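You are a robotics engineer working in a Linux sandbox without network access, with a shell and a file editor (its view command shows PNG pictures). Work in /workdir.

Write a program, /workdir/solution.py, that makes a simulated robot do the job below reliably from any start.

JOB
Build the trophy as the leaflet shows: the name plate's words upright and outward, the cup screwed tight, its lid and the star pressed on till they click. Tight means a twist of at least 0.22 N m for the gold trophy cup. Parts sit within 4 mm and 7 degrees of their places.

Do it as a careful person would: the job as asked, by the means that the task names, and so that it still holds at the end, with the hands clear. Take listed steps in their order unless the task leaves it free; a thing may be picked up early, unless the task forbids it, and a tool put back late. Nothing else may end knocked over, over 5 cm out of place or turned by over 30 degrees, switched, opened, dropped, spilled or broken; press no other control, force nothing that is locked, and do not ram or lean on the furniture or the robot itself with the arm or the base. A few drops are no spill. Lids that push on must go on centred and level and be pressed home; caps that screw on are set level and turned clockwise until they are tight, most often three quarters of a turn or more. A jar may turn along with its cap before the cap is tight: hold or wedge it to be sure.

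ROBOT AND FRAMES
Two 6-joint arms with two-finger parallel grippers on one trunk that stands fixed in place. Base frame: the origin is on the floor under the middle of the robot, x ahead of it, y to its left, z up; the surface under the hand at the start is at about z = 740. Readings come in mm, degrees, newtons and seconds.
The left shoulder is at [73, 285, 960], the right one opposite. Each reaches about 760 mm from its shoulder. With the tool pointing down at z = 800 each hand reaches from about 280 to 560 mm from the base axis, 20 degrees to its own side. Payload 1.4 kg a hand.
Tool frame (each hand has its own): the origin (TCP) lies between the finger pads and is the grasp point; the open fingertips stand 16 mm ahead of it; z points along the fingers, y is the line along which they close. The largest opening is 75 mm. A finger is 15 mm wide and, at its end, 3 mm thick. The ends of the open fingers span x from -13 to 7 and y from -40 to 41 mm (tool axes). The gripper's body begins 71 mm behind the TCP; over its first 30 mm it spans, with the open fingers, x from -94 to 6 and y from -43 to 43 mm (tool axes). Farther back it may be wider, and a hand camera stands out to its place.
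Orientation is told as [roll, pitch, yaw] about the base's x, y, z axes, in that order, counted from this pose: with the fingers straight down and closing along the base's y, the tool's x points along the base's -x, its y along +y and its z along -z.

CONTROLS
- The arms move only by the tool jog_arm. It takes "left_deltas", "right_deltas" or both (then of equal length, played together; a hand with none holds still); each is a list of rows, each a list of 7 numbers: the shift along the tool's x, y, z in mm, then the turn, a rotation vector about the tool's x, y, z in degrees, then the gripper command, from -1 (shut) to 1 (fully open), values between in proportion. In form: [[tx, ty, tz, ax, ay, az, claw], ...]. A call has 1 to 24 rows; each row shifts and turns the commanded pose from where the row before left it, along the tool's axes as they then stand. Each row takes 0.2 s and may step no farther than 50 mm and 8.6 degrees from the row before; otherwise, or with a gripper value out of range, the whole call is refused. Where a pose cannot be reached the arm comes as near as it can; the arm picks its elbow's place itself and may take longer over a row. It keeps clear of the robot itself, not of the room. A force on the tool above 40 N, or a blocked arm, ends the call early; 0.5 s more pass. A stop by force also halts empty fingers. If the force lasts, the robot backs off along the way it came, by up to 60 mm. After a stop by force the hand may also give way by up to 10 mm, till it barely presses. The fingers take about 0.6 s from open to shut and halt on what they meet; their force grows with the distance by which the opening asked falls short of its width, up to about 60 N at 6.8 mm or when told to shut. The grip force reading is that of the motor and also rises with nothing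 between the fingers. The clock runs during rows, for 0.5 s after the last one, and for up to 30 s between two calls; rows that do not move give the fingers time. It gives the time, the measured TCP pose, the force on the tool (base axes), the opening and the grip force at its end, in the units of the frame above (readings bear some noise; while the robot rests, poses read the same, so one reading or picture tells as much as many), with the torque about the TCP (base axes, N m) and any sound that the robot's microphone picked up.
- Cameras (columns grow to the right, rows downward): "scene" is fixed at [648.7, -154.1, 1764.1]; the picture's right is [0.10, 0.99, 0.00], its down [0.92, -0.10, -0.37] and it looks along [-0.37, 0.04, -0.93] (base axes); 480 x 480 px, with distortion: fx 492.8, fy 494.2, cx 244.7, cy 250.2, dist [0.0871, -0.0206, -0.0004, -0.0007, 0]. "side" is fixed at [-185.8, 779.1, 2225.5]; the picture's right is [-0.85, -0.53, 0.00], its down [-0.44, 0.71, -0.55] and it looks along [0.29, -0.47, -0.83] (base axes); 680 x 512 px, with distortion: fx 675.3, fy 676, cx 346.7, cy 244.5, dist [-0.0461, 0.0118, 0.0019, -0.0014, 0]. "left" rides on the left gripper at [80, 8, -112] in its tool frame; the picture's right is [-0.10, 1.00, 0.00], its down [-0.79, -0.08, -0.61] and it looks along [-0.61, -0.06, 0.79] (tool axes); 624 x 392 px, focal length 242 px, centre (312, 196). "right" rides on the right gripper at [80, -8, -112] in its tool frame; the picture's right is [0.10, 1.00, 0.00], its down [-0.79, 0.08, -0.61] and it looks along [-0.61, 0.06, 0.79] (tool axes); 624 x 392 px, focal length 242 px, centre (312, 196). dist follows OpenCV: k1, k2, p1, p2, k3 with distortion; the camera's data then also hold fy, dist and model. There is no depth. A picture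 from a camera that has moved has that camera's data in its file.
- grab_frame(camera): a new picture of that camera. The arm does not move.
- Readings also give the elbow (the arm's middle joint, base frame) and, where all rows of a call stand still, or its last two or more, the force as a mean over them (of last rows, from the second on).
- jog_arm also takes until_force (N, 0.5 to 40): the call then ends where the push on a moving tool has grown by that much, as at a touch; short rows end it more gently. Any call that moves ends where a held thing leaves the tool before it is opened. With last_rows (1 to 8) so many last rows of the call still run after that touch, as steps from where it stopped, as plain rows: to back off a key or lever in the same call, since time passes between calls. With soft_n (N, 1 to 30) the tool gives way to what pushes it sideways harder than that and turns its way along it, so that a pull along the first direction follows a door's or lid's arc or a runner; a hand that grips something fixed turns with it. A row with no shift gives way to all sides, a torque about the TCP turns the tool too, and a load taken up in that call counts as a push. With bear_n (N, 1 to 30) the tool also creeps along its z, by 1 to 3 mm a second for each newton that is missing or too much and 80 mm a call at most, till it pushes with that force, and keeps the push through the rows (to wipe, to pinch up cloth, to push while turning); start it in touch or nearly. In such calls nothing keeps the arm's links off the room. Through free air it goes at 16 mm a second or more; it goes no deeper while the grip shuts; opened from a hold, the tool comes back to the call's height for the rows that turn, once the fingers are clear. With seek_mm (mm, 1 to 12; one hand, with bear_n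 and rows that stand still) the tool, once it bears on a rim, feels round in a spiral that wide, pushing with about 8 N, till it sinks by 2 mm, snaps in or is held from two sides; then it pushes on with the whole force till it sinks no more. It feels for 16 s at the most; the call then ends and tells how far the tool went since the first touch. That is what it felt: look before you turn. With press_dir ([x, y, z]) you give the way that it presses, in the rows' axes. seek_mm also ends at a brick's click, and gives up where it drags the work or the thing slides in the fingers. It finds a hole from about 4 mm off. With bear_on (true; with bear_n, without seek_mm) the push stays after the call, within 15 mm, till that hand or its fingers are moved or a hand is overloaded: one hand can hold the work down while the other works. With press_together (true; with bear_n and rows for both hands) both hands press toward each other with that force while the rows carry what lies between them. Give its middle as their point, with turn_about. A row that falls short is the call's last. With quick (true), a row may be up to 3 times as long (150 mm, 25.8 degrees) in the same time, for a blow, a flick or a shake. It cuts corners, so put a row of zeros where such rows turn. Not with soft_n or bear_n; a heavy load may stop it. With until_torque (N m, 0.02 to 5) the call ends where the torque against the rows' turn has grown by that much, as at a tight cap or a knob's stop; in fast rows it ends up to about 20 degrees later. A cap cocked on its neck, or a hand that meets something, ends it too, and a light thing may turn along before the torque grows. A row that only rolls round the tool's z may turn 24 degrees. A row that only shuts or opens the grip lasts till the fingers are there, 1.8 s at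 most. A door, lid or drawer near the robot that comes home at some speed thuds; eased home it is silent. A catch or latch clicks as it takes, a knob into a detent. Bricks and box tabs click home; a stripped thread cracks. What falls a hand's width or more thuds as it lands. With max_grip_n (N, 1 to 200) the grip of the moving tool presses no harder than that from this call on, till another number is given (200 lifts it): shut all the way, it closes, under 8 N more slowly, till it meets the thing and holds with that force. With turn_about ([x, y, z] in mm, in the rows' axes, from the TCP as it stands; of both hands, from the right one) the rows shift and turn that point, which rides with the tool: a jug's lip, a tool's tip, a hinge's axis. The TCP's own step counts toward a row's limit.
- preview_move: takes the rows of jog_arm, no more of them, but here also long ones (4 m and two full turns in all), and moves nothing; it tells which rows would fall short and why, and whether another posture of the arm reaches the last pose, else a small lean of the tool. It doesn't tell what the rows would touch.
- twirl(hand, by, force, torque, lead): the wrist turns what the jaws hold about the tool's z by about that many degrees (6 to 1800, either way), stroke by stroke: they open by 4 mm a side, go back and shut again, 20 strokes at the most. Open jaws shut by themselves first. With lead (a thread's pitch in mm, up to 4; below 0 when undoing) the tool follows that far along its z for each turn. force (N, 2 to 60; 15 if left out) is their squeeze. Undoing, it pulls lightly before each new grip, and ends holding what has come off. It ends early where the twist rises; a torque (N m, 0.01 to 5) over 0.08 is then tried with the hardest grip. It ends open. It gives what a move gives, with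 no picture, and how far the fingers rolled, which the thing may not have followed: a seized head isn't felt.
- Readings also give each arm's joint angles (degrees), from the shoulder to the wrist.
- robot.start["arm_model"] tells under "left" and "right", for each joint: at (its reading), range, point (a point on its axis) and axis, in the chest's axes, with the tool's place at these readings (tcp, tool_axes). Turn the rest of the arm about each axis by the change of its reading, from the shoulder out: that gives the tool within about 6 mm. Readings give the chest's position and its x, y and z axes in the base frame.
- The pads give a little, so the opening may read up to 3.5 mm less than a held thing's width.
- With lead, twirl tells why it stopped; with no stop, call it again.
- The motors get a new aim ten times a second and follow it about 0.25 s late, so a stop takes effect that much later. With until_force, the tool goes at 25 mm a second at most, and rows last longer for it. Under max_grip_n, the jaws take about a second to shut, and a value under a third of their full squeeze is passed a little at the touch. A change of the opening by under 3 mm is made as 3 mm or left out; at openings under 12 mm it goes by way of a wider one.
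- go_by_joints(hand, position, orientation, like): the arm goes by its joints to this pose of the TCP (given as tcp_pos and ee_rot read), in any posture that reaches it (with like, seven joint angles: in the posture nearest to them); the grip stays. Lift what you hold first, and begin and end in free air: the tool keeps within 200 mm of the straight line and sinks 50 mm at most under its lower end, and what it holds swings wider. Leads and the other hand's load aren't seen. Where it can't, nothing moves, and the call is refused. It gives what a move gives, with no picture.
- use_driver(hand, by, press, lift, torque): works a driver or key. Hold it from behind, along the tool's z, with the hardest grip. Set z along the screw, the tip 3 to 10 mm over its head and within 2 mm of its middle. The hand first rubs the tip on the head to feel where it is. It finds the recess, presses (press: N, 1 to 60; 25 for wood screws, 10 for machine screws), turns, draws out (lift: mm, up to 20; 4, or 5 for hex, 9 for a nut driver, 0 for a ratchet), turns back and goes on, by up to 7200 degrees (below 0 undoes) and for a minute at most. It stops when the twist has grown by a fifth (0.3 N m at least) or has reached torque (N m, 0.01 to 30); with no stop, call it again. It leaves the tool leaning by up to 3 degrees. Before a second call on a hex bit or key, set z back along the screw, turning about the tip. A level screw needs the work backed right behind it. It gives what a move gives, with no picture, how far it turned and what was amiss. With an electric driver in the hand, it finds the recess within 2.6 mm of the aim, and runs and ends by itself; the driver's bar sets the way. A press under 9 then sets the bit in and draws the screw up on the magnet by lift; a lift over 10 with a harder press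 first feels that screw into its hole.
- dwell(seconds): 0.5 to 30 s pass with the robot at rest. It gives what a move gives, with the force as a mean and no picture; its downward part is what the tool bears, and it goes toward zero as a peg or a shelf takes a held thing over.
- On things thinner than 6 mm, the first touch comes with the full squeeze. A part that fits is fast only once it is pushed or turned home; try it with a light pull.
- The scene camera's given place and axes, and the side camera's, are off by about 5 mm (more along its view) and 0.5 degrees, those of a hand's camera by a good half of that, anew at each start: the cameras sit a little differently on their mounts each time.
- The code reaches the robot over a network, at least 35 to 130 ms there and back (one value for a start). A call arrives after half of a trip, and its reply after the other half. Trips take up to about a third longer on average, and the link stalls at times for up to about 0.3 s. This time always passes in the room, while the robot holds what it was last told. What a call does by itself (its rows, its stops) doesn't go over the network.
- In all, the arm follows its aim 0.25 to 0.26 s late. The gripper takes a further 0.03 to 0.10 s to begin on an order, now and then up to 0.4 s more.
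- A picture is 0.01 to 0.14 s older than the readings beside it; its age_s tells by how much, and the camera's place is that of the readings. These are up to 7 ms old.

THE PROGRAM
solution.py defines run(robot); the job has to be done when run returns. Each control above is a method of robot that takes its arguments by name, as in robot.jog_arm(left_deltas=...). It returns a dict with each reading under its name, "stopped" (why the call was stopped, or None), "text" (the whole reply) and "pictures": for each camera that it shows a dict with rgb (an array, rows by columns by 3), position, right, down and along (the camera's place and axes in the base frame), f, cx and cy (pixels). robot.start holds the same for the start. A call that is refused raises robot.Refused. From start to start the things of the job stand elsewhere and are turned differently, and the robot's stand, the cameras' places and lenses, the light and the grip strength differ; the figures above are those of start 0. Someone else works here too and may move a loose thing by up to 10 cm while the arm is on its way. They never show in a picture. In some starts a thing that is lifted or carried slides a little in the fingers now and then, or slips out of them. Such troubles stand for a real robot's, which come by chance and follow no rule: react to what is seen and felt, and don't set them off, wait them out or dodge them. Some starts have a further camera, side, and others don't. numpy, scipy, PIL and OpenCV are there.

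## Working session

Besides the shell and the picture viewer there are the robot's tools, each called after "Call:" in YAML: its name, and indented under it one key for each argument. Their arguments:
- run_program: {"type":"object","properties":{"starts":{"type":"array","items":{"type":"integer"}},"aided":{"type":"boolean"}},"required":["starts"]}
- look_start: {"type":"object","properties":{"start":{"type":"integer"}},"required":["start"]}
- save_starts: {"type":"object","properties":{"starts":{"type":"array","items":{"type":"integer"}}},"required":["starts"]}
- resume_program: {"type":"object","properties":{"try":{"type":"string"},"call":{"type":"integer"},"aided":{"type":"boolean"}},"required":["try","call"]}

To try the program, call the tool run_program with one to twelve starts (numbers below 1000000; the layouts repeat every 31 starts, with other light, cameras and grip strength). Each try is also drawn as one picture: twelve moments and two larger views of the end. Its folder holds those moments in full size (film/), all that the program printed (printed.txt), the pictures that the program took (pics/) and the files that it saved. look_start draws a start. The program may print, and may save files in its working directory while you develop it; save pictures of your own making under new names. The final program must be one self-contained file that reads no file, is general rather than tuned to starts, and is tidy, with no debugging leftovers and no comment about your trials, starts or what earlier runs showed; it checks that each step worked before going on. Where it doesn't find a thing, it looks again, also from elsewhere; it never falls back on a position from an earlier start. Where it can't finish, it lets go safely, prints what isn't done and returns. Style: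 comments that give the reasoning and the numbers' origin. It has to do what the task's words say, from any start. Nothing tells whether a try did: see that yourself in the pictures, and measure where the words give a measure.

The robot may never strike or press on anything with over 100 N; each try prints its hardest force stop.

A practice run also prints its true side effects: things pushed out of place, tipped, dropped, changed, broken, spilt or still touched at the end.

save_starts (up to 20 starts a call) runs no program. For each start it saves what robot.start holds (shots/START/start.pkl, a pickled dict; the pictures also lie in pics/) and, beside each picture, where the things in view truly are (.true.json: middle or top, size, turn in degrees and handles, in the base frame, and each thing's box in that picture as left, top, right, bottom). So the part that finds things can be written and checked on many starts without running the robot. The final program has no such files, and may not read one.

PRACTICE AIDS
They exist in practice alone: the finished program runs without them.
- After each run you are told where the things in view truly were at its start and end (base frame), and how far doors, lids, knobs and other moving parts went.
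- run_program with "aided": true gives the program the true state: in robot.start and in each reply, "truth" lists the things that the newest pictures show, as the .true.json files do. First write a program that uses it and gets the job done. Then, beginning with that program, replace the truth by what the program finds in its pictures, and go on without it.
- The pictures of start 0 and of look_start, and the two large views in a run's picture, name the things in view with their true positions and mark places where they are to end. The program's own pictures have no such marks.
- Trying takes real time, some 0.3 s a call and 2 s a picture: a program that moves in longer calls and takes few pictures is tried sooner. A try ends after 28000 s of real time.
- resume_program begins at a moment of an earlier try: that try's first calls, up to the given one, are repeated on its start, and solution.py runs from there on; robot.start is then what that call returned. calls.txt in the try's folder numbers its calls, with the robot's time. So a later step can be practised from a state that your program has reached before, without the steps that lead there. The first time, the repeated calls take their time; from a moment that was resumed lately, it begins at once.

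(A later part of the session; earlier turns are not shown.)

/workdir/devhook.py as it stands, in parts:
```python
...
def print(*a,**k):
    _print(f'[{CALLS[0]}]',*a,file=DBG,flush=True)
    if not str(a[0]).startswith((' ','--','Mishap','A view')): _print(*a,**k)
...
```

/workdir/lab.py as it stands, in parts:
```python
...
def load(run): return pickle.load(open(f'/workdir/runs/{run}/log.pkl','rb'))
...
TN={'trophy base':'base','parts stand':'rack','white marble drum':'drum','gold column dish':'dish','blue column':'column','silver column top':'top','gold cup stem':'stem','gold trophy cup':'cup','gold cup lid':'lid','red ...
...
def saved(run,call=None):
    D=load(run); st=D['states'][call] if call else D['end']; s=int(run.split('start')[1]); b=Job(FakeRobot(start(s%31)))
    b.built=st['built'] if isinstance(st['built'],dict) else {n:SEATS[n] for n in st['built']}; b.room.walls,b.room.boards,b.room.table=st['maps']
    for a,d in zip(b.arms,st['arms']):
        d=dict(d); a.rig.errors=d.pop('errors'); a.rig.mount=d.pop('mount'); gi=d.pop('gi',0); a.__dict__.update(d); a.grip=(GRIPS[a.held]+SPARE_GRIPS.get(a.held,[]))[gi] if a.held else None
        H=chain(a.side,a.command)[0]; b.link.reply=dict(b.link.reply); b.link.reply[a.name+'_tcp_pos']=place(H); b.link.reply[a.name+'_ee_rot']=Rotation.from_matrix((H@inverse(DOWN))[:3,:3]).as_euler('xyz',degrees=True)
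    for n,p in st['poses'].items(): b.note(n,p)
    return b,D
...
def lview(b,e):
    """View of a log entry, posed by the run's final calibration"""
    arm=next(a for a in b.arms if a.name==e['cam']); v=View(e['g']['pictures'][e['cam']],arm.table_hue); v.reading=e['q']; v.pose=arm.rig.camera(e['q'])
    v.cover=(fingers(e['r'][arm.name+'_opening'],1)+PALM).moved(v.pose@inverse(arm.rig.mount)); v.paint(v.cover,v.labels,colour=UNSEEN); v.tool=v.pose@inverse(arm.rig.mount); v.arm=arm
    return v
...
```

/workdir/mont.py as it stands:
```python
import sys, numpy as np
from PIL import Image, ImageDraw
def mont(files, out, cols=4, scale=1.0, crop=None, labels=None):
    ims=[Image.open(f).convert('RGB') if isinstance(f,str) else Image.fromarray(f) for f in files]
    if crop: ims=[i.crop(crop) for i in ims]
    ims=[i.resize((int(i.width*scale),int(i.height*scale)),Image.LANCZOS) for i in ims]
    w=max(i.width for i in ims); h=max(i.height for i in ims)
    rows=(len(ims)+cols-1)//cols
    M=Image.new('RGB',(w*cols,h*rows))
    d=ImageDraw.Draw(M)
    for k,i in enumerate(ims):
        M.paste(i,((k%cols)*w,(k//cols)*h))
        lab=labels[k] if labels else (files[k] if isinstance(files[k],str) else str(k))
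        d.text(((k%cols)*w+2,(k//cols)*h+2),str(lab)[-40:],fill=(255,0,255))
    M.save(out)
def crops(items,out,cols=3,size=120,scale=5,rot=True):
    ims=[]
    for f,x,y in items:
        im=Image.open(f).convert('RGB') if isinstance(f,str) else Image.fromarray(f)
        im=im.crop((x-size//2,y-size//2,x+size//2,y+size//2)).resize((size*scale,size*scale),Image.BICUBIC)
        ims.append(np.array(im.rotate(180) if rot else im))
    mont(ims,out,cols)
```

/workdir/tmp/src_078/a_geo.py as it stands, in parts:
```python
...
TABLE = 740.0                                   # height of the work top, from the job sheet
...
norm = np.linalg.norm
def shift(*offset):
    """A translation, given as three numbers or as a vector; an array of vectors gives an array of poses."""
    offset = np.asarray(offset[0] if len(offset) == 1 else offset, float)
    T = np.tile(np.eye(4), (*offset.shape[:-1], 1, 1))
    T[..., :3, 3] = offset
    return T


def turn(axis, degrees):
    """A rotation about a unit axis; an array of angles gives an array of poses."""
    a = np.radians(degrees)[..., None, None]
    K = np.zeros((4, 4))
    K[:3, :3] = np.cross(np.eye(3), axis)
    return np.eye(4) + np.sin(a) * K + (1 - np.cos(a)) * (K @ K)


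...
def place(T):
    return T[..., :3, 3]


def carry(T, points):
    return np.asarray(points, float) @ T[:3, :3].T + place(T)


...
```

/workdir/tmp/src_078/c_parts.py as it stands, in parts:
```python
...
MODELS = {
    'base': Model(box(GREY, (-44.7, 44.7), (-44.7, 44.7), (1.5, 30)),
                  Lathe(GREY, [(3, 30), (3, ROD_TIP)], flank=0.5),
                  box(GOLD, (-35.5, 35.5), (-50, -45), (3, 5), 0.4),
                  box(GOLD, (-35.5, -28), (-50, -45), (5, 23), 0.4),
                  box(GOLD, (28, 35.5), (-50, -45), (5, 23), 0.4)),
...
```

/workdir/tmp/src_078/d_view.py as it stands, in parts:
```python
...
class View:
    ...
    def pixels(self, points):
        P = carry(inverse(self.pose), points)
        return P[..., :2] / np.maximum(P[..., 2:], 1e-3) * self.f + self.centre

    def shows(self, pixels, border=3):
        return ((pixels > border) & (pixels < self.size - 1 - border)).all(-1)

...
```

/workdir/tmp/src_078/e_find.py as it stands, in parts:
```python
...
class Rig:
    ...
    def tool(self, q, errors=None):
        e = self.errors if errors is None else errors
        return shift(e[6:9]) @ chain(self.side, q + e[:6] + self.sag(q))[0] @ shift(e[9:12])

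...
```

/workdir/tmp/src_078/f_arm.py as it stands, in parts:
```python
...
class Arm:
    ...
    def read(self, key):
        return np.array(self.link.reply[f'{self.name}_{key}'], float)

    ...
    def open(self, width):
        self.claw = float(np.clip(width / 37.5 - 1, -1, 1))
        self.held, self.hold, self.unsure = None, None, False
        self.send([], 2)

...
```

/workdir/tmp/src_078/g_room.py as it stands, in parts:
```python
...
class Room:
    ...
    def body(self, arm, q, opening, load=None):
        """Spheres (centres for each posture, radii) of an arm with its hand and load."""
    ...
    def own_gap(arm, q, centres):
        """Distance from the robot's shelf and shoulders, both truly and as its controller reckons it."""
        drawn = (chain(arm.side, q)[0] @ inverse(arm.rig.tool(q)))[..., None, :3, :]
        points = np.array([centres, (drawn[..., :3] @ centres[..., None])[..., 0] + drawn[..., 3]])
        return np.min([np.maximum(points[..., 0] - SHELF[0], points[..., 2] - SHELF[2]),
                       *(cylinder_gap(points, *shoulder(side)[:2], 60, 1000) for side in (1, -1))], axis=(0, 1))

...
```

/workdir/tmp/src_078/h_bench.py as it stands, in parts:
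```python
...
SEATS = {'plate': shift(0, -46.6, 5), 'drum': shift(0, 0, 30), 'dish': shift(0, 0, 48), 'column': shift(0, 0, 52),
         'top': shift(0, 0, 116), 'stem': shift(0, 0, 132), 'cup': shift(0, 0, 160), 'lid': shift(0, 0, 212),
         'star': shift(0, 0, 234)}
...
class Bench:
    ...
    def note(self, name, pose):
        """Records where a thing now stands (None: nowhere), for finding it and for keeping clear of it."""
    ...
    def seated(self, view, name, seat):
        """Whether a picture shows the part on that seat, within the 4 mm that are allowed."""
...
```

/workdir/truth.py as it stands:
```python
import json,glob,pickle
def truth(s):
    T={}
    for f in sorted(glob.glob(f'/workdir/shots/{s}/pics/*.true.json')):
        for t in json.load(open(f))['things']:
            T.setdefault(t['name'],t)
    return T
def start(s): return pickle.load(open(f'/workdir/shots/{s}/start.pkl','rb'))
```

```bash
cd /workdir && cat src/d_view.py src/c_parts.py
```

```text
# ---------------------------------------------------------------------------------------------
# Pictures: colour classes, and the fit of a model's edges.
# ---------------------------------------------------------------------------------------------

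UNSEEN = 5                                      # class of the pixels that the hand itself covers


def camera_pose(picture):
    axes = np.c_[picture['right'], picture['down'], picture['along']]
    return shift(picture['position']) @ twist(Rotation.from_matrix(axes).as_rotvec(degrees=True))


class View:
    """A picture without distortion, and the pose that its camera is taken to have."""

    def __init__(self, picture, table_hue=None):
        self.f, self.centre = picture['f'], np.array([picture['cx'], picture['cy']]) - 0.5
        self.pose, self.cover, self.reading = camera_pose(picture), Model(), None
        rgb = picture['rgb']
        if 'dist' in picture:
            ideal = np.array([[self.f, 0, self.centre[0]], [0, self.f, self.centre[1]], [0, 0, 1]])
            lens = ideal.copy()
            lens[1, 1] = picture['fy']
            rgb = cv2.undistort(rgb, lens, np.array(picture['dist']), None, ideal)
        self.rgb, self.size = rgb.astype(np.float32), np.array(rgb.shape[1::-1])
        # Log ratios of the channels are the same in light and shade. Counted from the table's own
        # ratios, they don't depend on a camera's colour cast either.
        log = np.log(cv2.GaussianBlur(self.rgb, (0, 0), 0.7) + 8)
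        hue = log[..., 1:2] - log[..., ::2]
        if table_hue is None:
            table_hue = np.median(hue[(hue[..., 0] > 0) & (hue.sum(2) > 0.27) & (log.mean(2) > 4)], axis=0)
        self.table_hue = table_hue
        over_red, over_blue = np.moveaxis(hue - table_hue, 2, 0)
        # The bounds lie between the ratios of the table and of the kit's red, blue, gold and grey.
        self.labels = np.select(
            [(abs(over_red) < 0.075) & (abs(over_blue) < 0.13) & (log.mean(2) > 3.6),
             (over_red < -0.65) & (over_blue < -0.5 * over_red - 0.3),
             (over_blue < -0.5) & (over_red > 0.1),
             over_blue - 0.7 * over_red > 0.26],
            [GREEN, RED, BLUE, GOLD], GREY).astype(np.uint8)
        # Edges are looked for in brightness and, with more weight, in hue: shadows have none.
        log = np.log(self.rgb + 20)
        self.tones = np.dstack([log.mean(2), 2 * (log[..., 1] - log[..., 0]), 1.2 * (log[..., 1] - log[..., 2])])

    def posed(self, pose):
        """The same picture, in a frame in which its camera has that pose."""
        view = copy.copy(self)
        view.pose, view.cover = pose, self.cover.moved(pose @ inverse(self.pose))
        return view

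    def pixels(self, points):
        P = carry(inverse(self.pose), points)
        return P[..., :2] / np.maximum(P[..., 2:], 1e-3) * self.f + self.centre

    def shows(self, pixels, border=3):
        return ((pixels > border) & (pixels < self.size - 1 - border)).all(-1)

    def rays(self, pixels):
        flat = (np.asarray(pixels) - self.centre) / self.f
        ways = np.concatenate([flat, np.ones_like(flat[..., :1])], -1) @ self.pose[:3, :3].T
        return ways / norm(ways, axis=-1, keepdims=True)

    def on_level(self, pixels, z):
        ways = self.rays(pixels)
        return place(self.pose) + ways * (z - self.pose[2, 3]) / np.minimum(ways[..., 2:], -1e-3)

    def paint(self, model, canvas, corner=(0, 0), colour=None):
        """Draws the model's pieces, the farthest first, in their colour classes."""
        patches = [(piece.colour, carry(T, P)) for piece, T in model.pieces for P in piece.patches]
        for own, P in sorted(patches, key=lambda patch: -norm(patch[1].mean(0) - place(self.pose))):
            outline = cv2.convexHull(np.clip((self.pixels(P) - corner) * 8, -3e4, 3e4).astype(np.int32))
            cv2.fillConvexPoly(canvas, outline, int(own if colour is None else colour), shift=3)
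        return canvas

    def blobs(self, colours, neck=0):
        """Middle (pixels), area and long axis of each patch of these colour classes, cut at necks of that radius."""
        mask = cv2.morphologyEx(np.isin(self.labels, colours).astype(np.uint8), cv2.MORPH_OPEN, np.ones((3, 3)))
        cores = (cv2.distanceTransform(mask, cv2.DIST_L2, 5) > neck).astype(np.uint8)
        found = []
        for outline in cv2.findContours(cores, cv2.RETR_CCOMP, cv2.CHAIN_APPROX_NONE)[0]:
            m = cv2.moments(outline)
            if m['m00'] > 15 and cv2.contourArea(outline, oriented=True) < 0:
                slope = 0.5 * np.arctan2(2 * m['mu11'], m['mu20'] - m['mu02'])
                area = m['m00'] + len(outline) * (neck + 0.5) + np.pi * neck ** 2
                middle = np.array([m['m10'], m['m01']]) / m['m00']
                found.append((middle, area, np.array([np.cos(slope), np.sin(slope)])))
        return found

    def likeness(self, model):
        """0 to 1: the overlap of the model's colours with the picture's, close around the model."""
        uv = self.pixels(model.points)
        low, high = np.maximum(uv.min(0) - 6, 0).astype(int), np.minimum(uv.max(0) + 7, self.size).astype(int)
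        if (high - low < 8).any():
            return 0.0
        seen = self.labels[low[1]:high[1], low[0]:high[0]]
        drawn = self.paint(model, np.zeros(seen.shape, np.uint8), low)
        near = (cv2.dilate(drawn, np.ones((9, 9))) > 0) & (seen != UNSEEN)
        pairs = [(drawn > 0, seen > 0)] + [(drawn == c, seen == c) for c in {p.colour for p, _ in model.pieces}]
        if (near & (drawn > 0)).sum() < 40:
            return 0.0
        return np.mean([((a & b & near).sum() + 5) / (((a | b) & near).sum() + 5) for a, b in pairs])

    def contour(self, model, T, cover):
        """The edges of the model at pose T that show in this picture, about 2.5 pixels apart."""
        eye = carry(inverse(T), place(self.pose))
        E = model.edges(eye, 2.5 * norm(eye - model.middle) / self.f)
        E = E[self.shows(self.pixels(carry(T, E[:, :3])))]
        return E[~cover.hides(carry(T, E[:, :3]), place(self.pose))]

    def normals(self, E, T):
        points = carry(T, E[:, :3])
        uv = self.pixels(points)
        along = self.pixels(points + 0.2 * E[:, 3:6] @ T[:3, :3].T) - uv
        return points, uv, along[:, ::-1] * [-1, 1] / (norm(along, axis=1, keepdims=True) + 1e-9)

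    def profiles(self, image, uv, normals, steps):
        """The image across each edge point, as a mean over three pixels along the edge."""
        grid = uv[:, None] + normals[:, None] * steps[:, None]
        along = normals[:, None, ::-1] * [-1, 1]
        return np.mean([cv2.remap(image, (grid + k * along).astype(np.float32), None, cv2.INTER_CUBIC,
                                  borderMode=cv2.BORDER_REPLICATE) for k in (-1, 0, 1)], axis=0)

    def nearest_edges(self, uv, normals, reach):
        """Offset of the likeliest edge along each normal, and its strength from 0 to 1."""
        steps = np.arange(-reach - 2, reach + 2.01, 0.5)
        slope, plain = (norm(P[:, 2:] - P[:, :-2], axis=2) for P in
                        (self.profiles(image, uv, normals, steps) for image in (self.tones, self.rgb)))
        steps, rows = steps[1:-1], np.arange(len(uv))
        peak = (slope[:, 2:-2] >= slope[:, 1:-3]) & (slope[:, 2:-2] > slope[:, 3:-1])
        merit = peak * np.minimum(slope, 0.2 + 0.2 * slope)[:, 2:-2] * np.exp(-(steps[2:-2] / reach) ** 2)
        k = merit.argmax(1) + 2
        strength = np.clip((slope[rows, k] - 0.03) / 0.1, 0, 1) * peak[rows, k - 2]
        # The logarithm shifts an edge to its dark side, so its exact place is taken from plain values.
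        k += np.argmax([plain[rows, k + d] for d in (-1, 0, 1)], axis=0) - 1
        a, b, c = (plain[rows, k + d] for d in (-1, 0, 1))
        return steps[k] + np.clip(0.25 * (a - c) / np.minimum(a - 2 * b + c, -1e-6), -0.25, 0.25), strength

    def best_shift(self, uv, normals, weights, reach):
        """The shift in whole pixels that lays the most edge points on edges of their own direction."""
        low = np.floor(uv.min(0)) - reach - 3
        size = (np.ceil(uv.max(0)) + reach + 4 - low).astype(int)
        tones = cv2.warpAffine(self.tones, np.c_[np.eye(2), -low], tuple(size), borderMode=cv2.BORDER_REPLICATE)
        gy, gx = np.gradient(cv2.GaussianBlur(tones, (0, 0), 0.8), axis=(0, 1))
        xx, xy, yy = (gx * gx).sum(2), (gx * gy).sum(2), (gy * gy).sum(2)
        shifts = np.mgrid[-reach:reach + 1, -reach:reach + 1].reshape(2, -1).T
        u, v = np.moveaxis(np.round(uv - low).astype(int) + shifts[:, None], 2, 0)
        nx, ny = normals.T
        across = np.maximum(nx * nx * xx[v, u] + 2 * nx * ny * xy[v, u] + ny * ny * yy[v, u], 0)
        response = np.sqrt(across) - np.sqrt(np.maximum(xx[v, u] + yy[v, u] - across, 0))
        merit = np.tanh(np.maximum(response, 0) / 0.08) @ weights
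        return shifts[np.argmax(merit * (1 - 0.15 * (norm(shifts, axis=1) / reach) ** 2))]

    def fit(self, model, guess, spread, reach=0, cover=None, pivot=None):
        """Fits the model's edges to the picture's.

        spread: how far the guess may be off, as three shifts of the pivot (the model's middle, unless
        given) and three turns about it. reach: pixels to search for the whole model first. Returns a Fit.
        """
        cover = self.cover if cover is None else self.cover + cover
        prior = np.diag(1 / np.square(np.asarray(spread, float)))
        pivot, T, state = carry(guess, model.middle if pivot is None else pivot), guess, np.zeros(6)
        for band in ([0] if reach else []) + [4, 3, 2, 2, 1.5, 1.5]:
            if band in (0, 4, 2):
                E = self.contour(model, T, cover)
                if len(E) < 12:
                    return Fit(guess, np.zeros((6, 6)), np.zeros((1, 2)), np.ones(1), np.zeros(1))
            points, uv, normals = self.normals(E, T)
            if band:
                offsets, strength = self.nearest_edges(uv, normals, band)
            else:
                offsets, strength = normals @ self.best_shift(uv, normals, E[:, 6], reach), 1.0
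            P = carry(inverse(self.pose), points)
            slope = np.c_[normals, -(normals * P[:, :2]).sum(1) / P[:, 2]] * self.f / P[:, 2:] @ self.pose[:3, :3].T
            J = np.c_[slope, np.radians(np.cross(points - pivot - state[:3], slope))]
            step = np.zeros(6)
            for _ in range(4):
                # Neighbouring points share their errors, so each counts as if it were off by a pixel.
                weights = E[:, 6] * strength / (1 + ((offsets - J @ step) / (band / 3 or 99)) ** 2)
                information = J.T @ (J * weights[:, None])
                step = np.linalg.solve(information + prior, J.T @ (weights * offsets) - prior @ state)
            state += step
            T = shift(state[:3]) @ about(pivot, twist(state[3:])) @ guess
        return Fit(T, information, uv, E[:, 6], strength * np.exp(-((offsets - J @ step) / 0.9) ** 2))

    def best_fit(self, model, guess, spread, reaches):
        """The best borne out of the fits with these reaches: a wide search may also find a wrong edge."""
        return max((self.fit(model, guess, spread, reach) for reach in reaches), key=lambda fit: fit.support)


class Fit:
    """A fitted pose, its information matrix, and for each edge point: pixel, weight, and agreement from 0 to 1.

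    support, the mean agreement, is over 0.6 for a thing in plain view and about 0.3 by chance.
    """

    def __init__(self, pose, information, pixels, weights, agreement):
        self.pose, self.information = pose, information
        self.pixels, self.weights, self.agreement = pixels, weights, agreement
        self.support = np.average(agreement, weights=weights)


# ---------------------------------------------------------------------------------------------
# The kit and the gripper, as measured in close-up pictures. A part's origin is the middle of
# its underside, with z up as it stands in the finished trophy.
# ---------------------------------------------------------------------------------------------

BORE = 3.15                                     # radius of the holes that go over the 6 mm rod
ROD_TIP = 169.0                                 # above the table
THREAD = 4.5                                    # the cup's way down its thread: turns, and mm
PLATE_IN_STAND = shift(-25, 0, 4)
STAR_MIDDLE = 30.0                              # above the peg's end


def through(height):
    return [(BORE, 0), (BORE, height)]


def star_outline(tip, notch):
    return [carry(turn(Z, 36 * k), [0, notch if k % 2 else tip, 0])[:2] for k in range(10)]


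MODELS = {
    'base': Model(box(GREY, (-44.7, 44.7), (-44.7, 44.7), (1.5, 30)),
                  Lathe(GREY, [(3, 30), (3, ROD_TIP)], flank=0.5),
                  box(GOLD, (-35.5, 35.5), (-50, -45), (3, 5), 0.4),
                  box(GOLD, (-35.5, -28), (-50, -45), (5, 23), 0.4),
                  box(GOLD, (28, 35.5), (-50, -45), (5, 23), 0.4)),
    'plate': Model(box(GREY, (-31, 31), (-1, 1), (0, 38))),
    'stand': Model(box(GOLD, (-75, 75), (-20, 20), (0, 14)), box(GREY, (49, 55), (-3, 3), (14, 14.2))),
    'drum': Model(Lathe(GREY, [(27.85, 0), (27.85, 18)], through(18), [(27.85, 18), (BORE, 18)])),
    'dish': Model(Lathe(GOLD, [(26, 0), (26.8, 2), (26.8, 6), (24.6, 12)], through(2.3) + [(21.8, 2.31), (21.8, 12)],
                        [(24.6, 12), (21.8, 12), (21.8, 2.31), (BORE, 2.3)], 0.3)),
    'column': Model(Lathe(BLUE, [(19.55, 0), (19.55, 70)], [(16.8, 0), (16.8, 70)], [(19.55, 70), (16.8, 70)])),
    'top': Model(Lathe(GREY, [(16.5, 0), (16.5, 6), (23.85, 6.01), (23.85, 13.5), (18, 16)], through(16),
                       [(23.85, 13.5), (BORE, 16)], 0.5)),
    'stem': Model(Lathe(GOLD, [(16, 0), (16, 3.7), (9, 9), (9, 24), (12, 28)], through(28),
                        [(16, 3.7), (12, 28), (BORE, 28)], 0.5)),
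    'cup': Model(Lathe(GOLD, [(14.2, 0), (14.2, 2.5), (7, 8), (7, 14), (19.7, 22), (24, 30), (26.5, 42), (27.6, 58)],
                       [(19.5, 32.5), (24.1, 58)], [(14.2, 2.5), (27.6, 58), (24.1, 58), (19.5, 32.5)], 0.3)),
    'lid': Model(Lathe(GOLD, [(23, 0), (23, 6), (28, 6.01), (28, 8.8), (7.9, 18.5), (7.9, 30)], [(3.2, 20), (3.2, 30)],
                       [(28, 8.8), (7.9, 18.5), (7.9, 30), (3.2, 30)], 0.5)),
    'star': Model((Prism(RED, star_outline(19, 9.3), -3, 3), shift(0, 0, STAR_MIDDLE) @ turn(X, 90)),
                  Lathe(GOLD, [(2.5, 0), (2.5, 8), (7, 8.01), (7, 11), (3.4, 11.01), (3.4, 21)], (),
                        [(7, 8.01), (7, 11)], 0.7)),
}
MODELS['rack'] = MODELS['stand'] + MODELS['plate'].moved(PLATE_IN_STAND)
# Lying down, the star rests on its collar and its top point, which tips it by 5.5 degrees.
STAR_LYING = shift(0, STAR_MIDDLE, 7.9) @ turn(X, 95.5)


# The tilts at which a part that has fallen can come to rest, by its outline. Drum and column are alike at both ends.
TILTS = {'drum': [90], 'dish': [180], 'column': [90], 'top': [180], 'stem': [99, 180], 'cup': [72, 180], 'lid': [134]}


def resting(name):
    """A part's pose as it is laid out on the table; the plate's, once it is out of its stand."""
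    return {'star': STAR_LYING, 'plate': shift(0, -19, 1) @ turn(X, -90)}.get(name, np.eye(4))


def toppled(name):
    """A part's other poses on the table, with its middle over the origin."""
    model = MODELS[name]
    return [shift(-carry(T, model.middle)[0], 0, -carry(T, model.points)[:, 2].min()) @ T
            for T in turn(Y, np.array(TILTS.get(name, ())))]


FINGER = [(-55.7, -51.9, 10.6, 21.4), (-13.6, -25.9, 8.4, 6.5), (3.9, -14.5, 7.8, 3.9), (15.6, -3.4, 7.7, 1.6)]
PALM = Model(box(GREY, (-94, 13), (-62, 62), (-100, -55), 0))
MOUNTS = {1: shift(80, 7.85, -111.1) @ twist([-28.43, -31.37, 91.75]),      # hand cameras in the tool frame
          -1: shift(80, -7.85, -112.2) @ twist([-30.56, -27.71, 81.08])}


def fingers(opening, grown=0.0):
    finger, pad = Finger(FINGER, grown), shift(0, opening / 2 - grown / 2, 0)
    return Model((finger, pad), (finger, np.diag([1.0, -1, 1, 1]) @ pad))
```

```bash
cd /workdir && export OMP_NUM_THREADS=1 OPENBLAS_NUM_THREADS=1; ls -d runs/07[3-9]_*/log.pkl | wc -l; cat > tmp/seatstat.py <<'EOF'
from lab import *
import io,contextlib
rows=[]
for run in sys.argv[2:]:
    try: b,D=saved(run)
    except Exception as ex: print(run,ex); continue
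    T={t['name']:t for t in D['start'].get('truth',[])}
    known={TN[k]:v for k,v in T.items() if k in TN}
    for n in list(b.poses): b.note(n,None)
    for e in D['log']:
        known.update({TN[t['name']]:t for t in e['g'].get('truth',[]) if t['name'] in TN})
        if e['cam']=='scene' or 'q' not in e or 'base' not in known or e['r'][e['cam']+'_opening']<35: continue
        B=known['base']
        if abs(B['centre'][2]-824)>1.5: continue
        P=shift(*B['centre'][:2],TABLE)@turn(Z,B['yaw'])@shift(0,2.3,0)
        on=[]
        for n in SEATS:
            if n in known and norm(np.array(known[n]['centre'])-carry(P@SEATS[n],MODELS[n].middle))<(8 if n in('cup','star') else 5): on.append(n)
            else: break
        if not on: continue
        v=lview(b,e)
        cases=[(on[-1],on[:-1],1)]+[(n,on,0) for n in list(SEATS)[len(on):len(on)+1] if n in known and norm(np.array(known[n]['centre'])[:2]-P[:2,3])>60]
        for name,built,label in cases:
            b.built={n:SEATS[n] for n in built}; b.note('base',P)
            seat=b.seat(name) if name!='cup' or not label else shift(0,0,known['cup']['centre'][2]-928)@SEATS['cup']
            if name=='star' and label: seat=seat@turn(Z,known['star']['yaw']-B['yaw'])
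            inside=v.shows(v.pixels(carry(P@seat,MODELS[name].points))).mean()
            if inside==0: continue
            out=io.StringIO()
            with contextlib.redirect_stdout(out): res=b.seated(v,name,seat)
            L=out.getvalue().split('\n'); l=[x for x in L if 'seated' in x][0].split()
            based=any(float(x.split()[3])>.5 for x in L if 'sight base' in x)
            rows.append((run,e.get('call'),name,label,bool(res),round(float(inside),2),based,float(l[3]),int(l[4])))
    del D
pickle.dump(rows,open(sys.argv[1],'wb'))
EOF
R=($(ls -d runs/07[5-9]_*/log.pkl | cut -d/ -f2)); echo ${#R[@]}; timeout 550 python tmp/seatstat.py tmp/ss1.pkl ${R[@]:0:8} 2>&1 | tail -5 &  timeout 550 python tmp/seatstat.py tmp/ss2.pkl ${R[@]: -9} 2>&1 | tail -5; wait
python - <<'EOF'
import pickle,numpy as np
R=pickle.load(open('/workdir/tmp/ss1.pkl','rb'))+pickle.load(open('/workdir/tmp/ss2.pkl','rb'))
for n in ('plate','drum','dish','column','top','stem','cup','lid','star'):
    neg=[r for r in R if r[2]==n and not r[3]]; pos=[r for r in R if r[2]==n and r[3]]
    print(n,'neg',len(neg),'FP',[r[5:] for r in neg if r[4]],'pos',len(pos),'TP',sum(r[4] for r in pos),'TP inside>.9',sum(r[4] and r[5]>.9 for r in pos),'TP based',sum(r[4] and r[6] for r in pos), 'max neg inside',max([r[7] for r in neg if r[5]>.9],default=0))
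EOF
```

```text
40
27
Traceback (most recent call last):
  File "/workdir/tmp/seatstat.py", line 7, in <module>
    T={t['name']:t for t in D['start'].get('truth',[])}
                            ~^^^^^^^^^
KeyError: 'start'
Traceback (most recent call last):
  File "/workdir/tmp/seatstat.py", line 7, in <module>
    T={t['name']:t for t in D['start'].get('truth',[])}
                            ~^^^^^^^^^
KeyError: 'start'Traceback (most recent call last):
  File "<stdin>", line 2, in <module>
FileNotFoundError: [Errno 2] No such file or directory: '/workdir/tmp/ss1.pkl'
```

```bash
cd /workdir && export OMP_NUM_THREADS=1; cat > tmp/d2016.py <<'EOF'
from lab import *
D=load('079_start2016'); print(D.keys(), sorted(D['states'])[:12])
for k in D:
    if isinstance(D[k],list) and D[k]: print(k,len(D[k]),type(D[k][0]), list(D[k][0])[:12] if isinstance(D[k][0],dict) else '')
EOF
python tmp/d2016.py; ls runs/079_start2016/pics | grep png | sed -n 45,62p | tr '\n' ' '; sed -n 205,221p runs/079_start2016/calls.txt
```

```text
dict_keys(['log', 'moves', 'states', 'end']) [55, 77, 92, 114, 120, 162, 206, 221, 262, 279, 298, 308]
log 127 <class 'dict'> ['call', 'cam', 'g', 'r', 'q', 'held', 'hold', 'poses', 'built']
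moves 465 <class 'dict'> ['call', 'arm', 'q0', 'path', 'free', 'bias', 'cmd', 'trim', 'q', 'motors', 'err', 'F']
158_right.png 160_right.png 162_right.png 166_left.png 171_right.png 181_right.png 184_right.png 190_right.png 204_right.png 208_right.png 211_right.png 214_right.png 218_right.png 237_right.png 241_right.png 253_scene.png 262_right.png 264_right.png 205 356.0 s jog_arm
206 356.0 s grab_frame
207 357.3 s jog_arm
208 362.7 s jog_arm
209 363.9 s jog_arm
210 363.9 s grab_frame
211 365.2 s jog_arm
212 366.4 s jog_arm
213 367.4 s jog_arm
214 368.4 s jog_arm
215 370.3 s jog_arm
216 372.1 s jog_arm
217 372.9 s jog_arm
218 376.1 s jog_arm
219 377.2 s jog_arm
220 378.7 s jog_arm
221 378.8 s grab_frame
```

```bash
cd /workdir && export OMP_NUM_THREADS=1 OPENBLAS_NUM_THREADS=1; sed -i "s/T={t\['name'\]:t for t in D\['start'\].get('truth',\[\])}/T={}/" tmp/seatstat.py
R=($(ls -d runs/07[5-9]_*/log.pkl | cut -d/ -f2)); timeout 500 python tmp/seatstat.py tmp/ss1.pkl ${R[@]:0:10} 2>&1 | tail -5 &  timeout 500 python tmp/seatstat.py tmp/ss2.pkl ${R[@]: -10} 2>&1 | tail -5; wait
cat > tmp/seatsum.py <<'EOF'
import pickle,numpy as np
R=pickle.load(open('/workdir/tmp/ss1.pkl','rb'))+pickle.load(open('/workdir/tmp/ss2.pkl','rb'))
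for n in ('plate','drum','dish','column','top','stem','cup','lid','star'):
    neg=[r for r in R if r[2]==n and not r[3]]; pos=[r for r in R if r[2]==n and r[3]]
    print(n,'neg',len(neg),'FP',[r[5:] for r in neg if r[4]],'pos',len(pos),'TP',sum(r[4] for r in pos),'TP inside>.9',sum(r[4] and r[5]>.9 for r in pos),'TP based',sum(r[4] and r[6] for r in pos), 'max neg inside',max([r[7] for r in neg if r[5]>.9],default=0))
EOF
python tmp/seatsum.py
cat > tmp/d2016.py <<'EOF'
from lab import *
b,D=saved('079_start2016',206); a=b.arms[1]
for m in D['moves']:
    if 207<=m['call']<=220:
        P=a.rig.tool(m['q']); G=a.rig.tool(np.array(m['path'][-1])); c,r=b.room.body(a,m['q'],75)
        print(m['call'],place(P),place(P)-place(G),m['q'].round(1),(m['q']-m['path'][-1]).round(1),m['F'],round(float((b.room.own_gap(a,m['q'],c)-r)[:-8].min())))
EOF
python tmp/d2016.py; python -c "
from mont import mont
mont(['runs/079_start2016/pics/237_right.png','runs/079_start2016/pics/253_scene.png','runs/079_start2016/pics/241_right.png'],'tmp/m.png',3)"
```

```text
plate neg 0 FP [] pos 53 TP 29 TP inside>.9 24 TP based 28 max neg inside 0
drum neg 34 FP [] pos 125 TP 117 TP inside>.9 95 TP based 117 max neg inside 0.27
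dish neg 107 FP [] pos 125 TP 108 TP inside>.9 90 TP based 108 max neg inside 0.13
column neg 103 FP [] pos 28 TP 22 TP inside>.9 20 TP based 22 max neg inside 0.23
top neg 8 FP [] pos 16 TP 14 TP inside>.9 13 TP based 14 max neg inside 0.04
stem neg 16 FP [] pos 51 TP 39 TP inside>.9 36 TP based 39 max neg inside 0.17
cup neg 31 FP [] pos 119 TP 99 TP inside>.9 90 TP based 99 max neg inside 0.3
lid neg 110 FP [(1.0, True, 0.56, 90), (1.0, True, 0.66, 118), (1.0, True, 0.64, 117), (1.0, True, 0.63, 120), (1.0, True, 0.57, 104), (1.0, True, 0.66, 113), (1.0, True, 0.65, 116), (1.0, True, 0.63, 114), (1.0, True, 0.63, 111), (1.0, True, 0.64, 110), (1.0, True, 0.63, 113), (1.0, True, 0.61, 109), (1.0, True, 0.64, 112), (1.0, True, 0.55, 89), (1.0, True, 0.63, 116), (1.0, True, 0.62, 111), (1.0, True, 0.61, 113), (1.0, True, 0.61, 116), (1.0, True, 0.62, 118), (1.0, True, 0.57, 107), (1.0, True, 0.58, 108), (1.0, True, 0.59, 111), (1.0, True, 0.58, 108), (1.0, True, 0.58, 106), (1.0, True, 0.54, 74), (1.0, True, 0.55, 93), (1.0, True, 0.64, 118), (1.0, True, 0.66, 116), (1.0, True, 0.6, 108), (1.0, True, 0.63, 114), (1.0, True, 0.62, 104), (1.0, True, 0.62, 118), (1.0, True, 0.61, 111), (1.0, True, 0.62, 109), (1.0, True, 0.61, 114), (1.0, True, 0.52, 102), (1.0, True, 0.54, 65), (1.0, True, 0.57, 85), (1.0, True, 0.64, 110), (1.0, True, 0.65, 105), (1.0, True, 0.61, 108), (1.0, True, 0.6, 102), (1.0, True, 0.62, 96), (1.0, True, 0.57, 94), (1.0, True, 0.55, 97)] pos 110 TP 63 TP inside>.9 46 TP based 62 max neg inside 0.66
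star neg 105 FP [] pos 6 TP 6 TP inside>.9 6 TP based 6 max neg inside 0.36
209 [ 233.75 -322.13  792.3 ] [-1.12  0.8   2.7 ] [-20.1   2.6 151.3  26.1  89.8  53.7] [-0.  -0.6 -0.2  1.1 -0.2 -0.4] [0.4 0.1 0.9] 13
211 [ 231.91 -318.39  791.32] [-0.03 -1.17  1.18] [-19.1   3.1 151.2  26.5  89.7  53.6] [-0.4 -0.3 -0.1  0.3 -0.  -0.2] [-1.1  0.1  0.4] 12
212 [ 231.11 -317.42  769.3 ] [-0.66 -0.4   1.11] [-18.9   8.1 153.8  18.4  89.9  55. ] [-0.2  0.  -0.4  0.8 -0.1 -0.5] [ 0.2 -0.3  0.4] 11
213 [ 231.57 -317.37  769.3 ] [-0.16 -0.35  0.59] [-18.3   7.9 153.9  18.4  90.7  56.2] [-0.3 -0.2  0.1  0.1 -0.2 -0.4] [ 0.4 -0.4 -0.7] 11
214 [ 231.93 -317.08  769.38] [ 0.36 -0.21  0.76] [-18.3   7.9 153.9  18.5  90.7  57.1] [ 0.  -0.3 -0.   0.1  0.  -0.2] [-0.7  0.4 -0.3] 12
215 [ 229.74 -316.53  767.3 ] [-2.03  0.49 12.11] [-18.3   8.2 154.5  17.7  90.7  56.7] [ 0.4 -3.9 -0.5  4.8  0.7  1.2] [0.9 0.2 0.1] 9
216 [ 230.61 -316.08  766.92] [-0.84  0.81 11.78] [-18.    9.1 153.6  18.3  90.7  56.5] [ 0.3 -3.3 -0.9  4.8  0.3  1.1] [-1.3 -0.6  0.1] 11
217 [ 230.75 -314.36  776.7 ] [0.14 1.72 9.78] [-17.5   6.6 152.8  22.1  90.7  57.4] [ 0.5 -2.5 -0.9  3.8  0.   0.9] [-0.6 -0.7 -1.3] 11
220 [ 235.7  -313.46  824.  ] [ 2.37  0.52 11.25] [-16.8  -3.7 147.2  37.8  90.8  59. ] [ 0.3 -1.9 -1.7  3.6  0.   1. ] [-1.6 -0.2 -0.3] 17
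```

View /workdir/tmp/m.png

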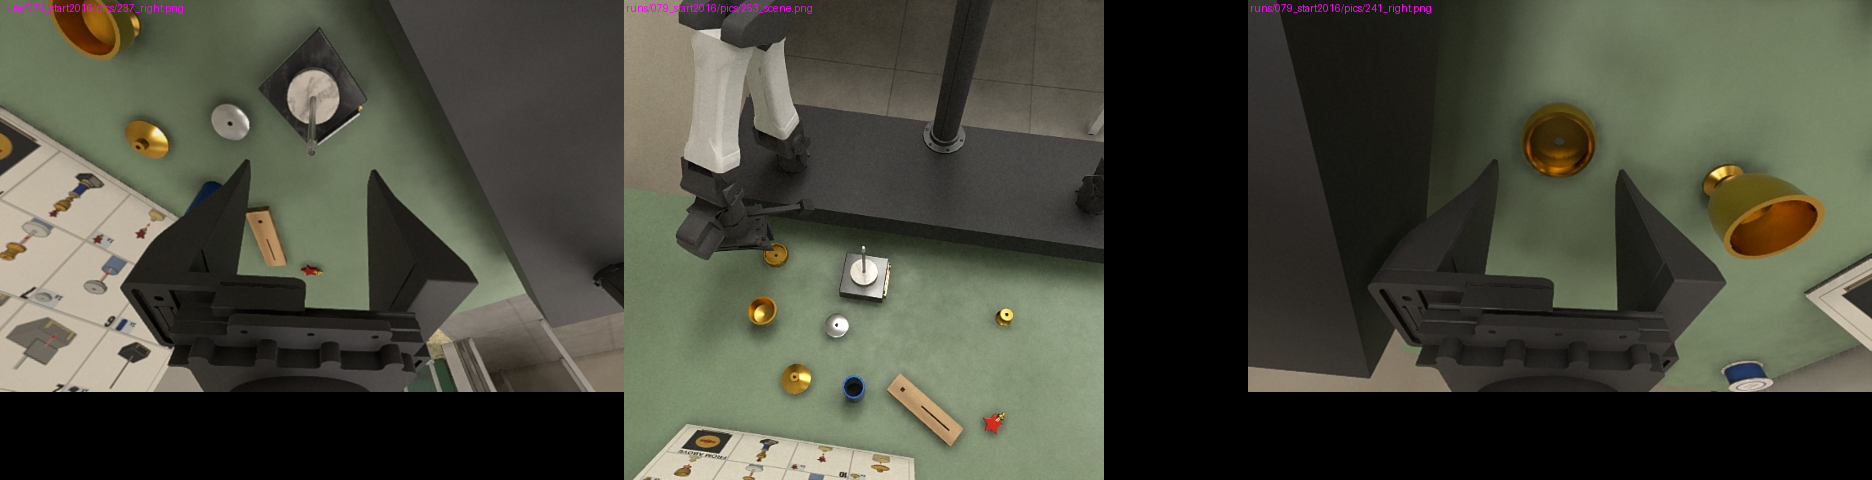

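```bash
cd /workdir && export OMP_NUM_THREADS=1 OPENBLAS_NUM_THREADS=1; python - <<'EOF'
s=open('tmp/seatstat.py').read()
s=s.replace("        for name,built,label in cases:\n","        for name,built,label in cases:\n            if name!='lid' or known['cup']['centre'][2]>929.1: continue\n")
open('tmp/seatstat2.py','w').write(s)
EOF
R=($(ls -d runs/0*/log.pkl | cut -d/ -f2)); timeout 500 python tmp/seatstat2.py tmp/ss1.pkl ${R[@]:0:20} 2>&1 | tail -5 &  timeout 500 python tmp/seatstat2.py tmp/ss2.pkl ${R[@]:20} 2>&1 | tail -5; wait; python tmp/seatsum.py | grep lid | cut -c1-1500
python - <<'EOF'
import pickle,numpy as np
R=pickle.load(open('/workdir/tmp/ss1.pkl','rb'))+pickle.load(open('/workdir/tmp/ss2.pkl','rb'))
print([r for r in R if not r[3] and r[7]>.4][:40])
print('pos',np.percentile([r[7] for r in R if r[3] and r[5]>.9],[5,25,50,75]), 'weights',np.percentile([r[8] for r in R if r[3] and r[4]],[0,5,25,50]))
EOF
grep -n "LIMITS\|def leeway" -A3 src/a_geo.py | head -30
cat > tmp/d2016.py <<'EOF'
from lab import *
b,D=saved('079_start2016',206); a=b.arms[1]
for m in D['moves']:
    if 236<=m['call']<=252 and m['arm']=='right':
        P=a.rig.tool(m['q']); G=a.rig.tool(np.array(m['path'][-1])); c,r=b.room.body(a,m['q'],75)
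        print(m['call'],place(P),place(P)-place(G),m['q'].round(1),(m['q']-m['path'][-1]).round(1),m['F'],round(float((b.room.own_gap(a,m['q'],c)-r)[:-8].min())))
EOF
python tmp/d2016.py
```

```text
020_start0 'end'
022_start0 'end'
023_start0 'end'
024_start0 'end'
025_start0 'end'
lid neg 110 FP [(1.0, True, 0.56, 90), (1.0, True, 0.66, 118), (1.0, True, 0.64, 117), (1.0, True, 0.63, 120), (1.0, True, 0.57, 104), (1.0, True, 0.66, 113), (1.0, True, 0.65, 116), (1.0, True, 0.63, 114), (1.0, True, 0.63, 111), (1.0, True, 0.64, 110), (1.0, True, 0.63, 113), (1.0, True, 0.61, 109), (1.0, True, 0.64, 112), (1.0, True, 0.55, 89), (1.0, True, 0.63, 116), (1.0, True, 0.62, 111), (1.0, True, 0.61, 113), (1.0, True, 0.61, 116), (1.0, True, 0.62, 118), (1.0, True, 0.57, 107), (1.0, True, 0.58, 108), (1.0, True, 0.59, 111), (1.0, True, 0.58, 108), (1.0, True, 0.58, 106), (1.0, True, 0.54, 74), (1.0, True, 0.55, 93), (1.0, True, 0.64, 118), (1.0, True, 0.66, 116), (1.0, True, 0.6, 108), (1.0, True, 0.63, 114), (1.0, True, 0.62, 104), (1.0, True, 0.62, 118), (1.0, True, 0.61, 111), (1.0, True, 0.62, 109), (1.0, True, 0.61, 114), (1.0, True, 0.52, 102), (1.0, True, 0.54, 65), (1.0, True, 0.57, 85), (1.0, True, 0.64, 110), (1.0, True, 0.65, 105), (1.0, True, 0.61, 108), (1.0, True, 0.6, 102), (1.0, True, 0.62, 96), (1.0, True, 0.57, 94), (1.0, True, 0.55, 97)] pos 110 TP 63 TP inside>.9 46 TP based 62 max neg inside 0.66
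[('076_start22', 499, 'lid', 0, False, 1.0, True, 0.49, 67), ('076_start22', 502, 'lid', 0, True, 1.0, True, 0.56, 90), ('076_start22', 519, 'lid', 0, True, 1.0, True, 0.66, 118), ('076_start22', 534, 'lid', 0, True, 1.0, True, 0.64, 117), ('076_start22', 550, 'lid', 0, True, 1.0, True, 0.63, 120), ('076_start22', 566, 'lid', 0, True, 1.0, True, 0.57, 104), ('076_start22', 582, 'lid', 0, False, 1.0, True, 0.44, 70), ('076_start4', 464, 'lid', 0, False, 1.0, True, 0.47, 73), ('076_start4', 481, 'lid', 0, True, 1.0, True, 0.66, 113), ('076_start4', 495, 'lid', 0, True, 1.0, True, 0.65, 116), ('076_start4', 509, 'lid', 0, True, 1.0, True, 0.63, 114), ('076_start4', 525, 'lid', 0, True, 1.0, True, 0.63, 111), ('076_start4', 541, 'lid', 0, True, 1.0, True, 0.64, 110), ('076_start4', 557, 'lid', 0, True, 1.0, True, 0.63, 113), ('076_start4', 573, 'lid', 0, True, 1.0, True, 0.61, 109), ('076_start4', 589, 'lid', 0, True, 1.0, True, 0.64, 112), ('076_start5', 468, 'lid', 0, True, 1.0, True, 0.55, 89), ('076_start5', 485, 'lid', 0, True, 1.0, True, 0.63, 116), ('076_start5', 501, 'lid', 0, True, 1.0, True, 0.62, 111), ('076_start5', 517, 'lid', 0, True, 1.0, True, 0.61, 113), ('076_start5', 533, 'lid', 0, True, 1.0, True, 0.61, 116), ('076_start5', 549, 'lid', 0, True, 1.0, True, 0.62, 118), ('076_start5', 565, 'lid', 0, True, 1.0, True, 0.57, 107), ('076_start5', 581, 'lid', 0, True, 1.0, True, 0.58, 108), ('076_start5', 597, 'lid', 0, True, 1.0, True, 0.59, 111), ('076_start5', 613, 'lid', 0, False, 1.0, True, 0.44, 86), ('076_start6', 593, 'lid', 0, True, 1.0, True, 0.58, 108), ('076_start6', 609, 'lid', 0, True, 1.0, True, 0.58, 106), ('076_start7', 381, 'lid', 0, True, 1.0, True, 0.54, 74), ('076_start7', 384, 'lid', 0, True, 1.0, True, 0.55, 93), ('076_start7', 401, 'lid',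 0, True, 1.0, True, 0.64, 118), ('076_start7', 417, 'lid', 0, True, 1.0, True, 0.66, 116), ('076_start7', 433, 'lid', 0, True, 1.0, True, 0.6, 108), ('076_start7', 447, 'lid', 0, True, 1.0, True, 0.63, 114), ('076_start7', 463, 'lid', 0, True, 1.0, True, 0.62, 104), ('079_start2016', 417, 'lid', 0, False, 1.0, True, 0.48, 69), ('079_start2016', 420, 'lid', 0, False, 1.0, True, 0.57, 93), ('079_start2016', 436, 'lid', 0, False, 1.0, True, 0.45, 112), ('079_start2016', 467, 'lid', 0, False, 1.0, True, 0.43, 108), ('079_start2016', 483, 'lid', 0, True, 1.0, True, 0.62, 118)]
pos [0.   0.59 0.73 0.82] weights [10.  25.4 43.  65. ]
152:def leeway(q):
153-    """Degrees left to the nearest joint limit; very negative where there is no solution."""
154-    return np.nan_to_num(np.minimum(q - RANGES[:, 0], RANGES[:, 1] - q).min(-1), nan=-999)
237 [ 426.61 -205.51  964.25] [-1.29 -0.65 -0.75] [14.8 18.5 86.1 60.3 90.1 -0.1] [-0.   0.2 -0.2  0.5  0.1  0.4] [-2.1 -0.1 -1.7] 165
239 [ 405.21 -464.47  963.27] [ 2.23 -0.86 -1.73] [-25.7  19.   85.7  59.4  89.7  -1.3] [ 0.   0.3 -0.1 -0.5 -0.1 -0.3] [ 0.2  0.7 -0.2] 162
241 [ 309.67 -402.74 1070.9 ] [-0.67 -1.6   0.9 ] [-22.9 -11.2  94.7  71.   89.6  -1.4] [-0.4  0.2 -0.4  0.3 -0.  -0.2] [0.3 0.1 0.7] 141
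246 [ 230.89 -320.72  789.74] [-3.41 -0.03  0.14] [  4.9   2.7 152.1  25.5  89.7 -55.7] [-0.2 -0.3  0.3  0.5 -0.3  0. ] [ 0.  -0.3  1.1] 15
248 [ 232.34 -316.67  791.38] [ 0.24 -1.04  0.41] [  6.1   1.8 152.3  25.4  89.7 -55. ] [-0.3 -0.4  0.2 -0.1 -0.  -0.4] [ 1.4 -1.3  0.1] 15
249 [ 231.07 -316.48  769.28] [-1.16 -0.86  0.32] [  6.3   8.1 153.8  18.2  89.9 -54.4] [-0.3 -0.1  0.   0.3 -0.1 -0.2] [ 0.1 -0.7  0.9] 14
250 [ 231.91 -316.37  769.66] [-0.11 -0.73  0.39] [  6.6   8.  153.8  18.4  89.9 -55.8] [-0.2 -0.1 -0.1  0.2  0.  -0.2] [ 0.  -1.3  0.9] 15
251 [ 231.69 -315.39  769.44] [-0.57  0.18 -0.06] [  6.6   8.1 153.8  18.1  89.9 -53.8] [0.  0.  0.  0.1 0.  0.2] [-0.2 -0.6  0. ] 14
252 [ 230.1  -315.49  758.23] [-2.13  0.14  2.27] [  6.7  11.1 154.8  14.1  89.9 -54.2] [ 0.  -1.   0.3  0.8 -0.1 -0. ] [0.3 0.2 7.9] 13
```

```bash
cd /workdir && export OMP_NUM_THREADS=1 OPENBLAS_NUM_THREADS=1; rm tmp/ss?.pkl; R=($(ls -d runs/07[5-9]_*/log.pkl | cut -d/ -f2)); timeout 500 python tmp/seatstat2.py tmp/ss1.pkl ${R[@]:0:14} 2>&1 | tail -3 &  timeout 500 python tmp/seatstat2.py tmp/ss2.pkl ${R[@]:14} 2>&1 | tail -3; wait; python tmp/seatsum.py | grep lid | cut -c1-700
python - <<'EOF'
import pickle,numpy as np
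R=pickle.load(open('/workdir/tmp/ss1.pkl','rb'))+pickle.load(open('/workdir/tmp/ss2.pkl','rb'))
print([r for r in R if not r[3] and r[7]>.35][:30])
print('pos',np.percentile([r[7] for r in R if r[3] and r[5]>.9],[5,25,50,75]), 'weights',np.percentile([r[8] for r in R if r[3] and r[4]],[0,5,25,50]))
EOF
grep -n go_by runs/078_start2016/calls.txt | tr '\n' ' '; ls runs/078_start2016/pics | grep png | awk -F_ '$1>280 && $1<470' | tr '\n' ' '
```

```text
lid neg 85 FP [(1.0, True, 0.57, 116), (1.0, True, 0.66, 111), (1.0, True, 0.66, 105), (1.0, True, 0.62, 100), (0.29, True, 0.55, 33), (1.0, True, 0.62, 112), (1.0, True, 0.65, 116), (1.0, True, 0.63, 115), (1.0, True, 0.61, 109), (1.0, True, 0.64, 112), (1.0, True, 0.58, 108), (1.0, True, 0.59, 111), (1.0, True, 0.61, 114), (1.0, True, 0.52, 102), (1.0, True, 0.55, 97)] pos 135 TP 76 TP inside>.9 54 TP based 75 max neg inside 0.66
[('076_start1', 495, 'lid', 0, True, 1.0, True, 0.57, 116), ('076_start1', 527, 'lid', 0, False, 1.0, True, 0.43, 102), ('076_start12', 577, 'lid', 0, True, 1.0, True, 0.66, 111), ('076_start12', 593, 'lid', 0, True, 1.0, True, 0.66, 105), ('076_start12', 607, 'lid', 0, True, 1.0, True, 0.62, 100), ('076_start12', 625, 'lid', 0, True, 0.29, True, 0.55, 33), ('076_start14', 521, 'lid', 0, True, 1.0, True, 0.62, 112), ('076_start14', 537, 'lid', 0, True, 1.0, True, 0.65, 116), ('076_start14', 553, 'lid', 0, True, 1.0, True, 0.63, 115), ('076_start4', 573, 'lid', 0, True, 1.0, True, 0.61, 109), ('076_start4', 589, 'lid', 0, True, 1.0, True, 0.64, 112), ('076_start4', 605, 'lid', 0, False, 0.35, True, 0.36, 27), ('076_start4', 625, 'lid', 0, False, 0.37, True, 0.37, 32), ('076_start5', 581, 'lid', 0, True, 1.0, True, 0.58, 108), ('076_start5', 597, 'lid', 0, True, 1.0, True, 0.59, 111), ('076_start5',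 613, 'lid', 0, False, 1.0, True, 0.44, 86), ('079_start2016', 531, 'lid', 0, True, 1.0, True, 0.61, 114), ('079_start2016', 547, 'lid', 0, True, 1.0, True, 0.52, 102), ('079_start2034', 558, 'lid', 0, True, 1.0, True, 0.55, 97)]
pos [0.    0.23  0.545 0.7  ] weights [21.   32.75 36.75 48.  ]
1:1 0.8 s go_by_joints 3:3 2.5 s go_by_joints 284:284 454.3 s go_by_joints 286:286 456.0 s go_by_joints 397:397 608.3 s go_by_joints 399:399 610.0 s go_by_joints 767:767 1261.1 s go_by_joints 769:769 1262.8 s go_by_joints 291_right.png 305_right.png 308_right.png 319_right.png 328_left.png 330_left.png 334_right.png 339_right.png 353_right.png 358_right.png 362_right.png 367_right.png 372_right.png 377_right.png 382_right.png 387_right.png 446_left.png 448_left.png 451_right.png 457_right.png 460_right.png 
```

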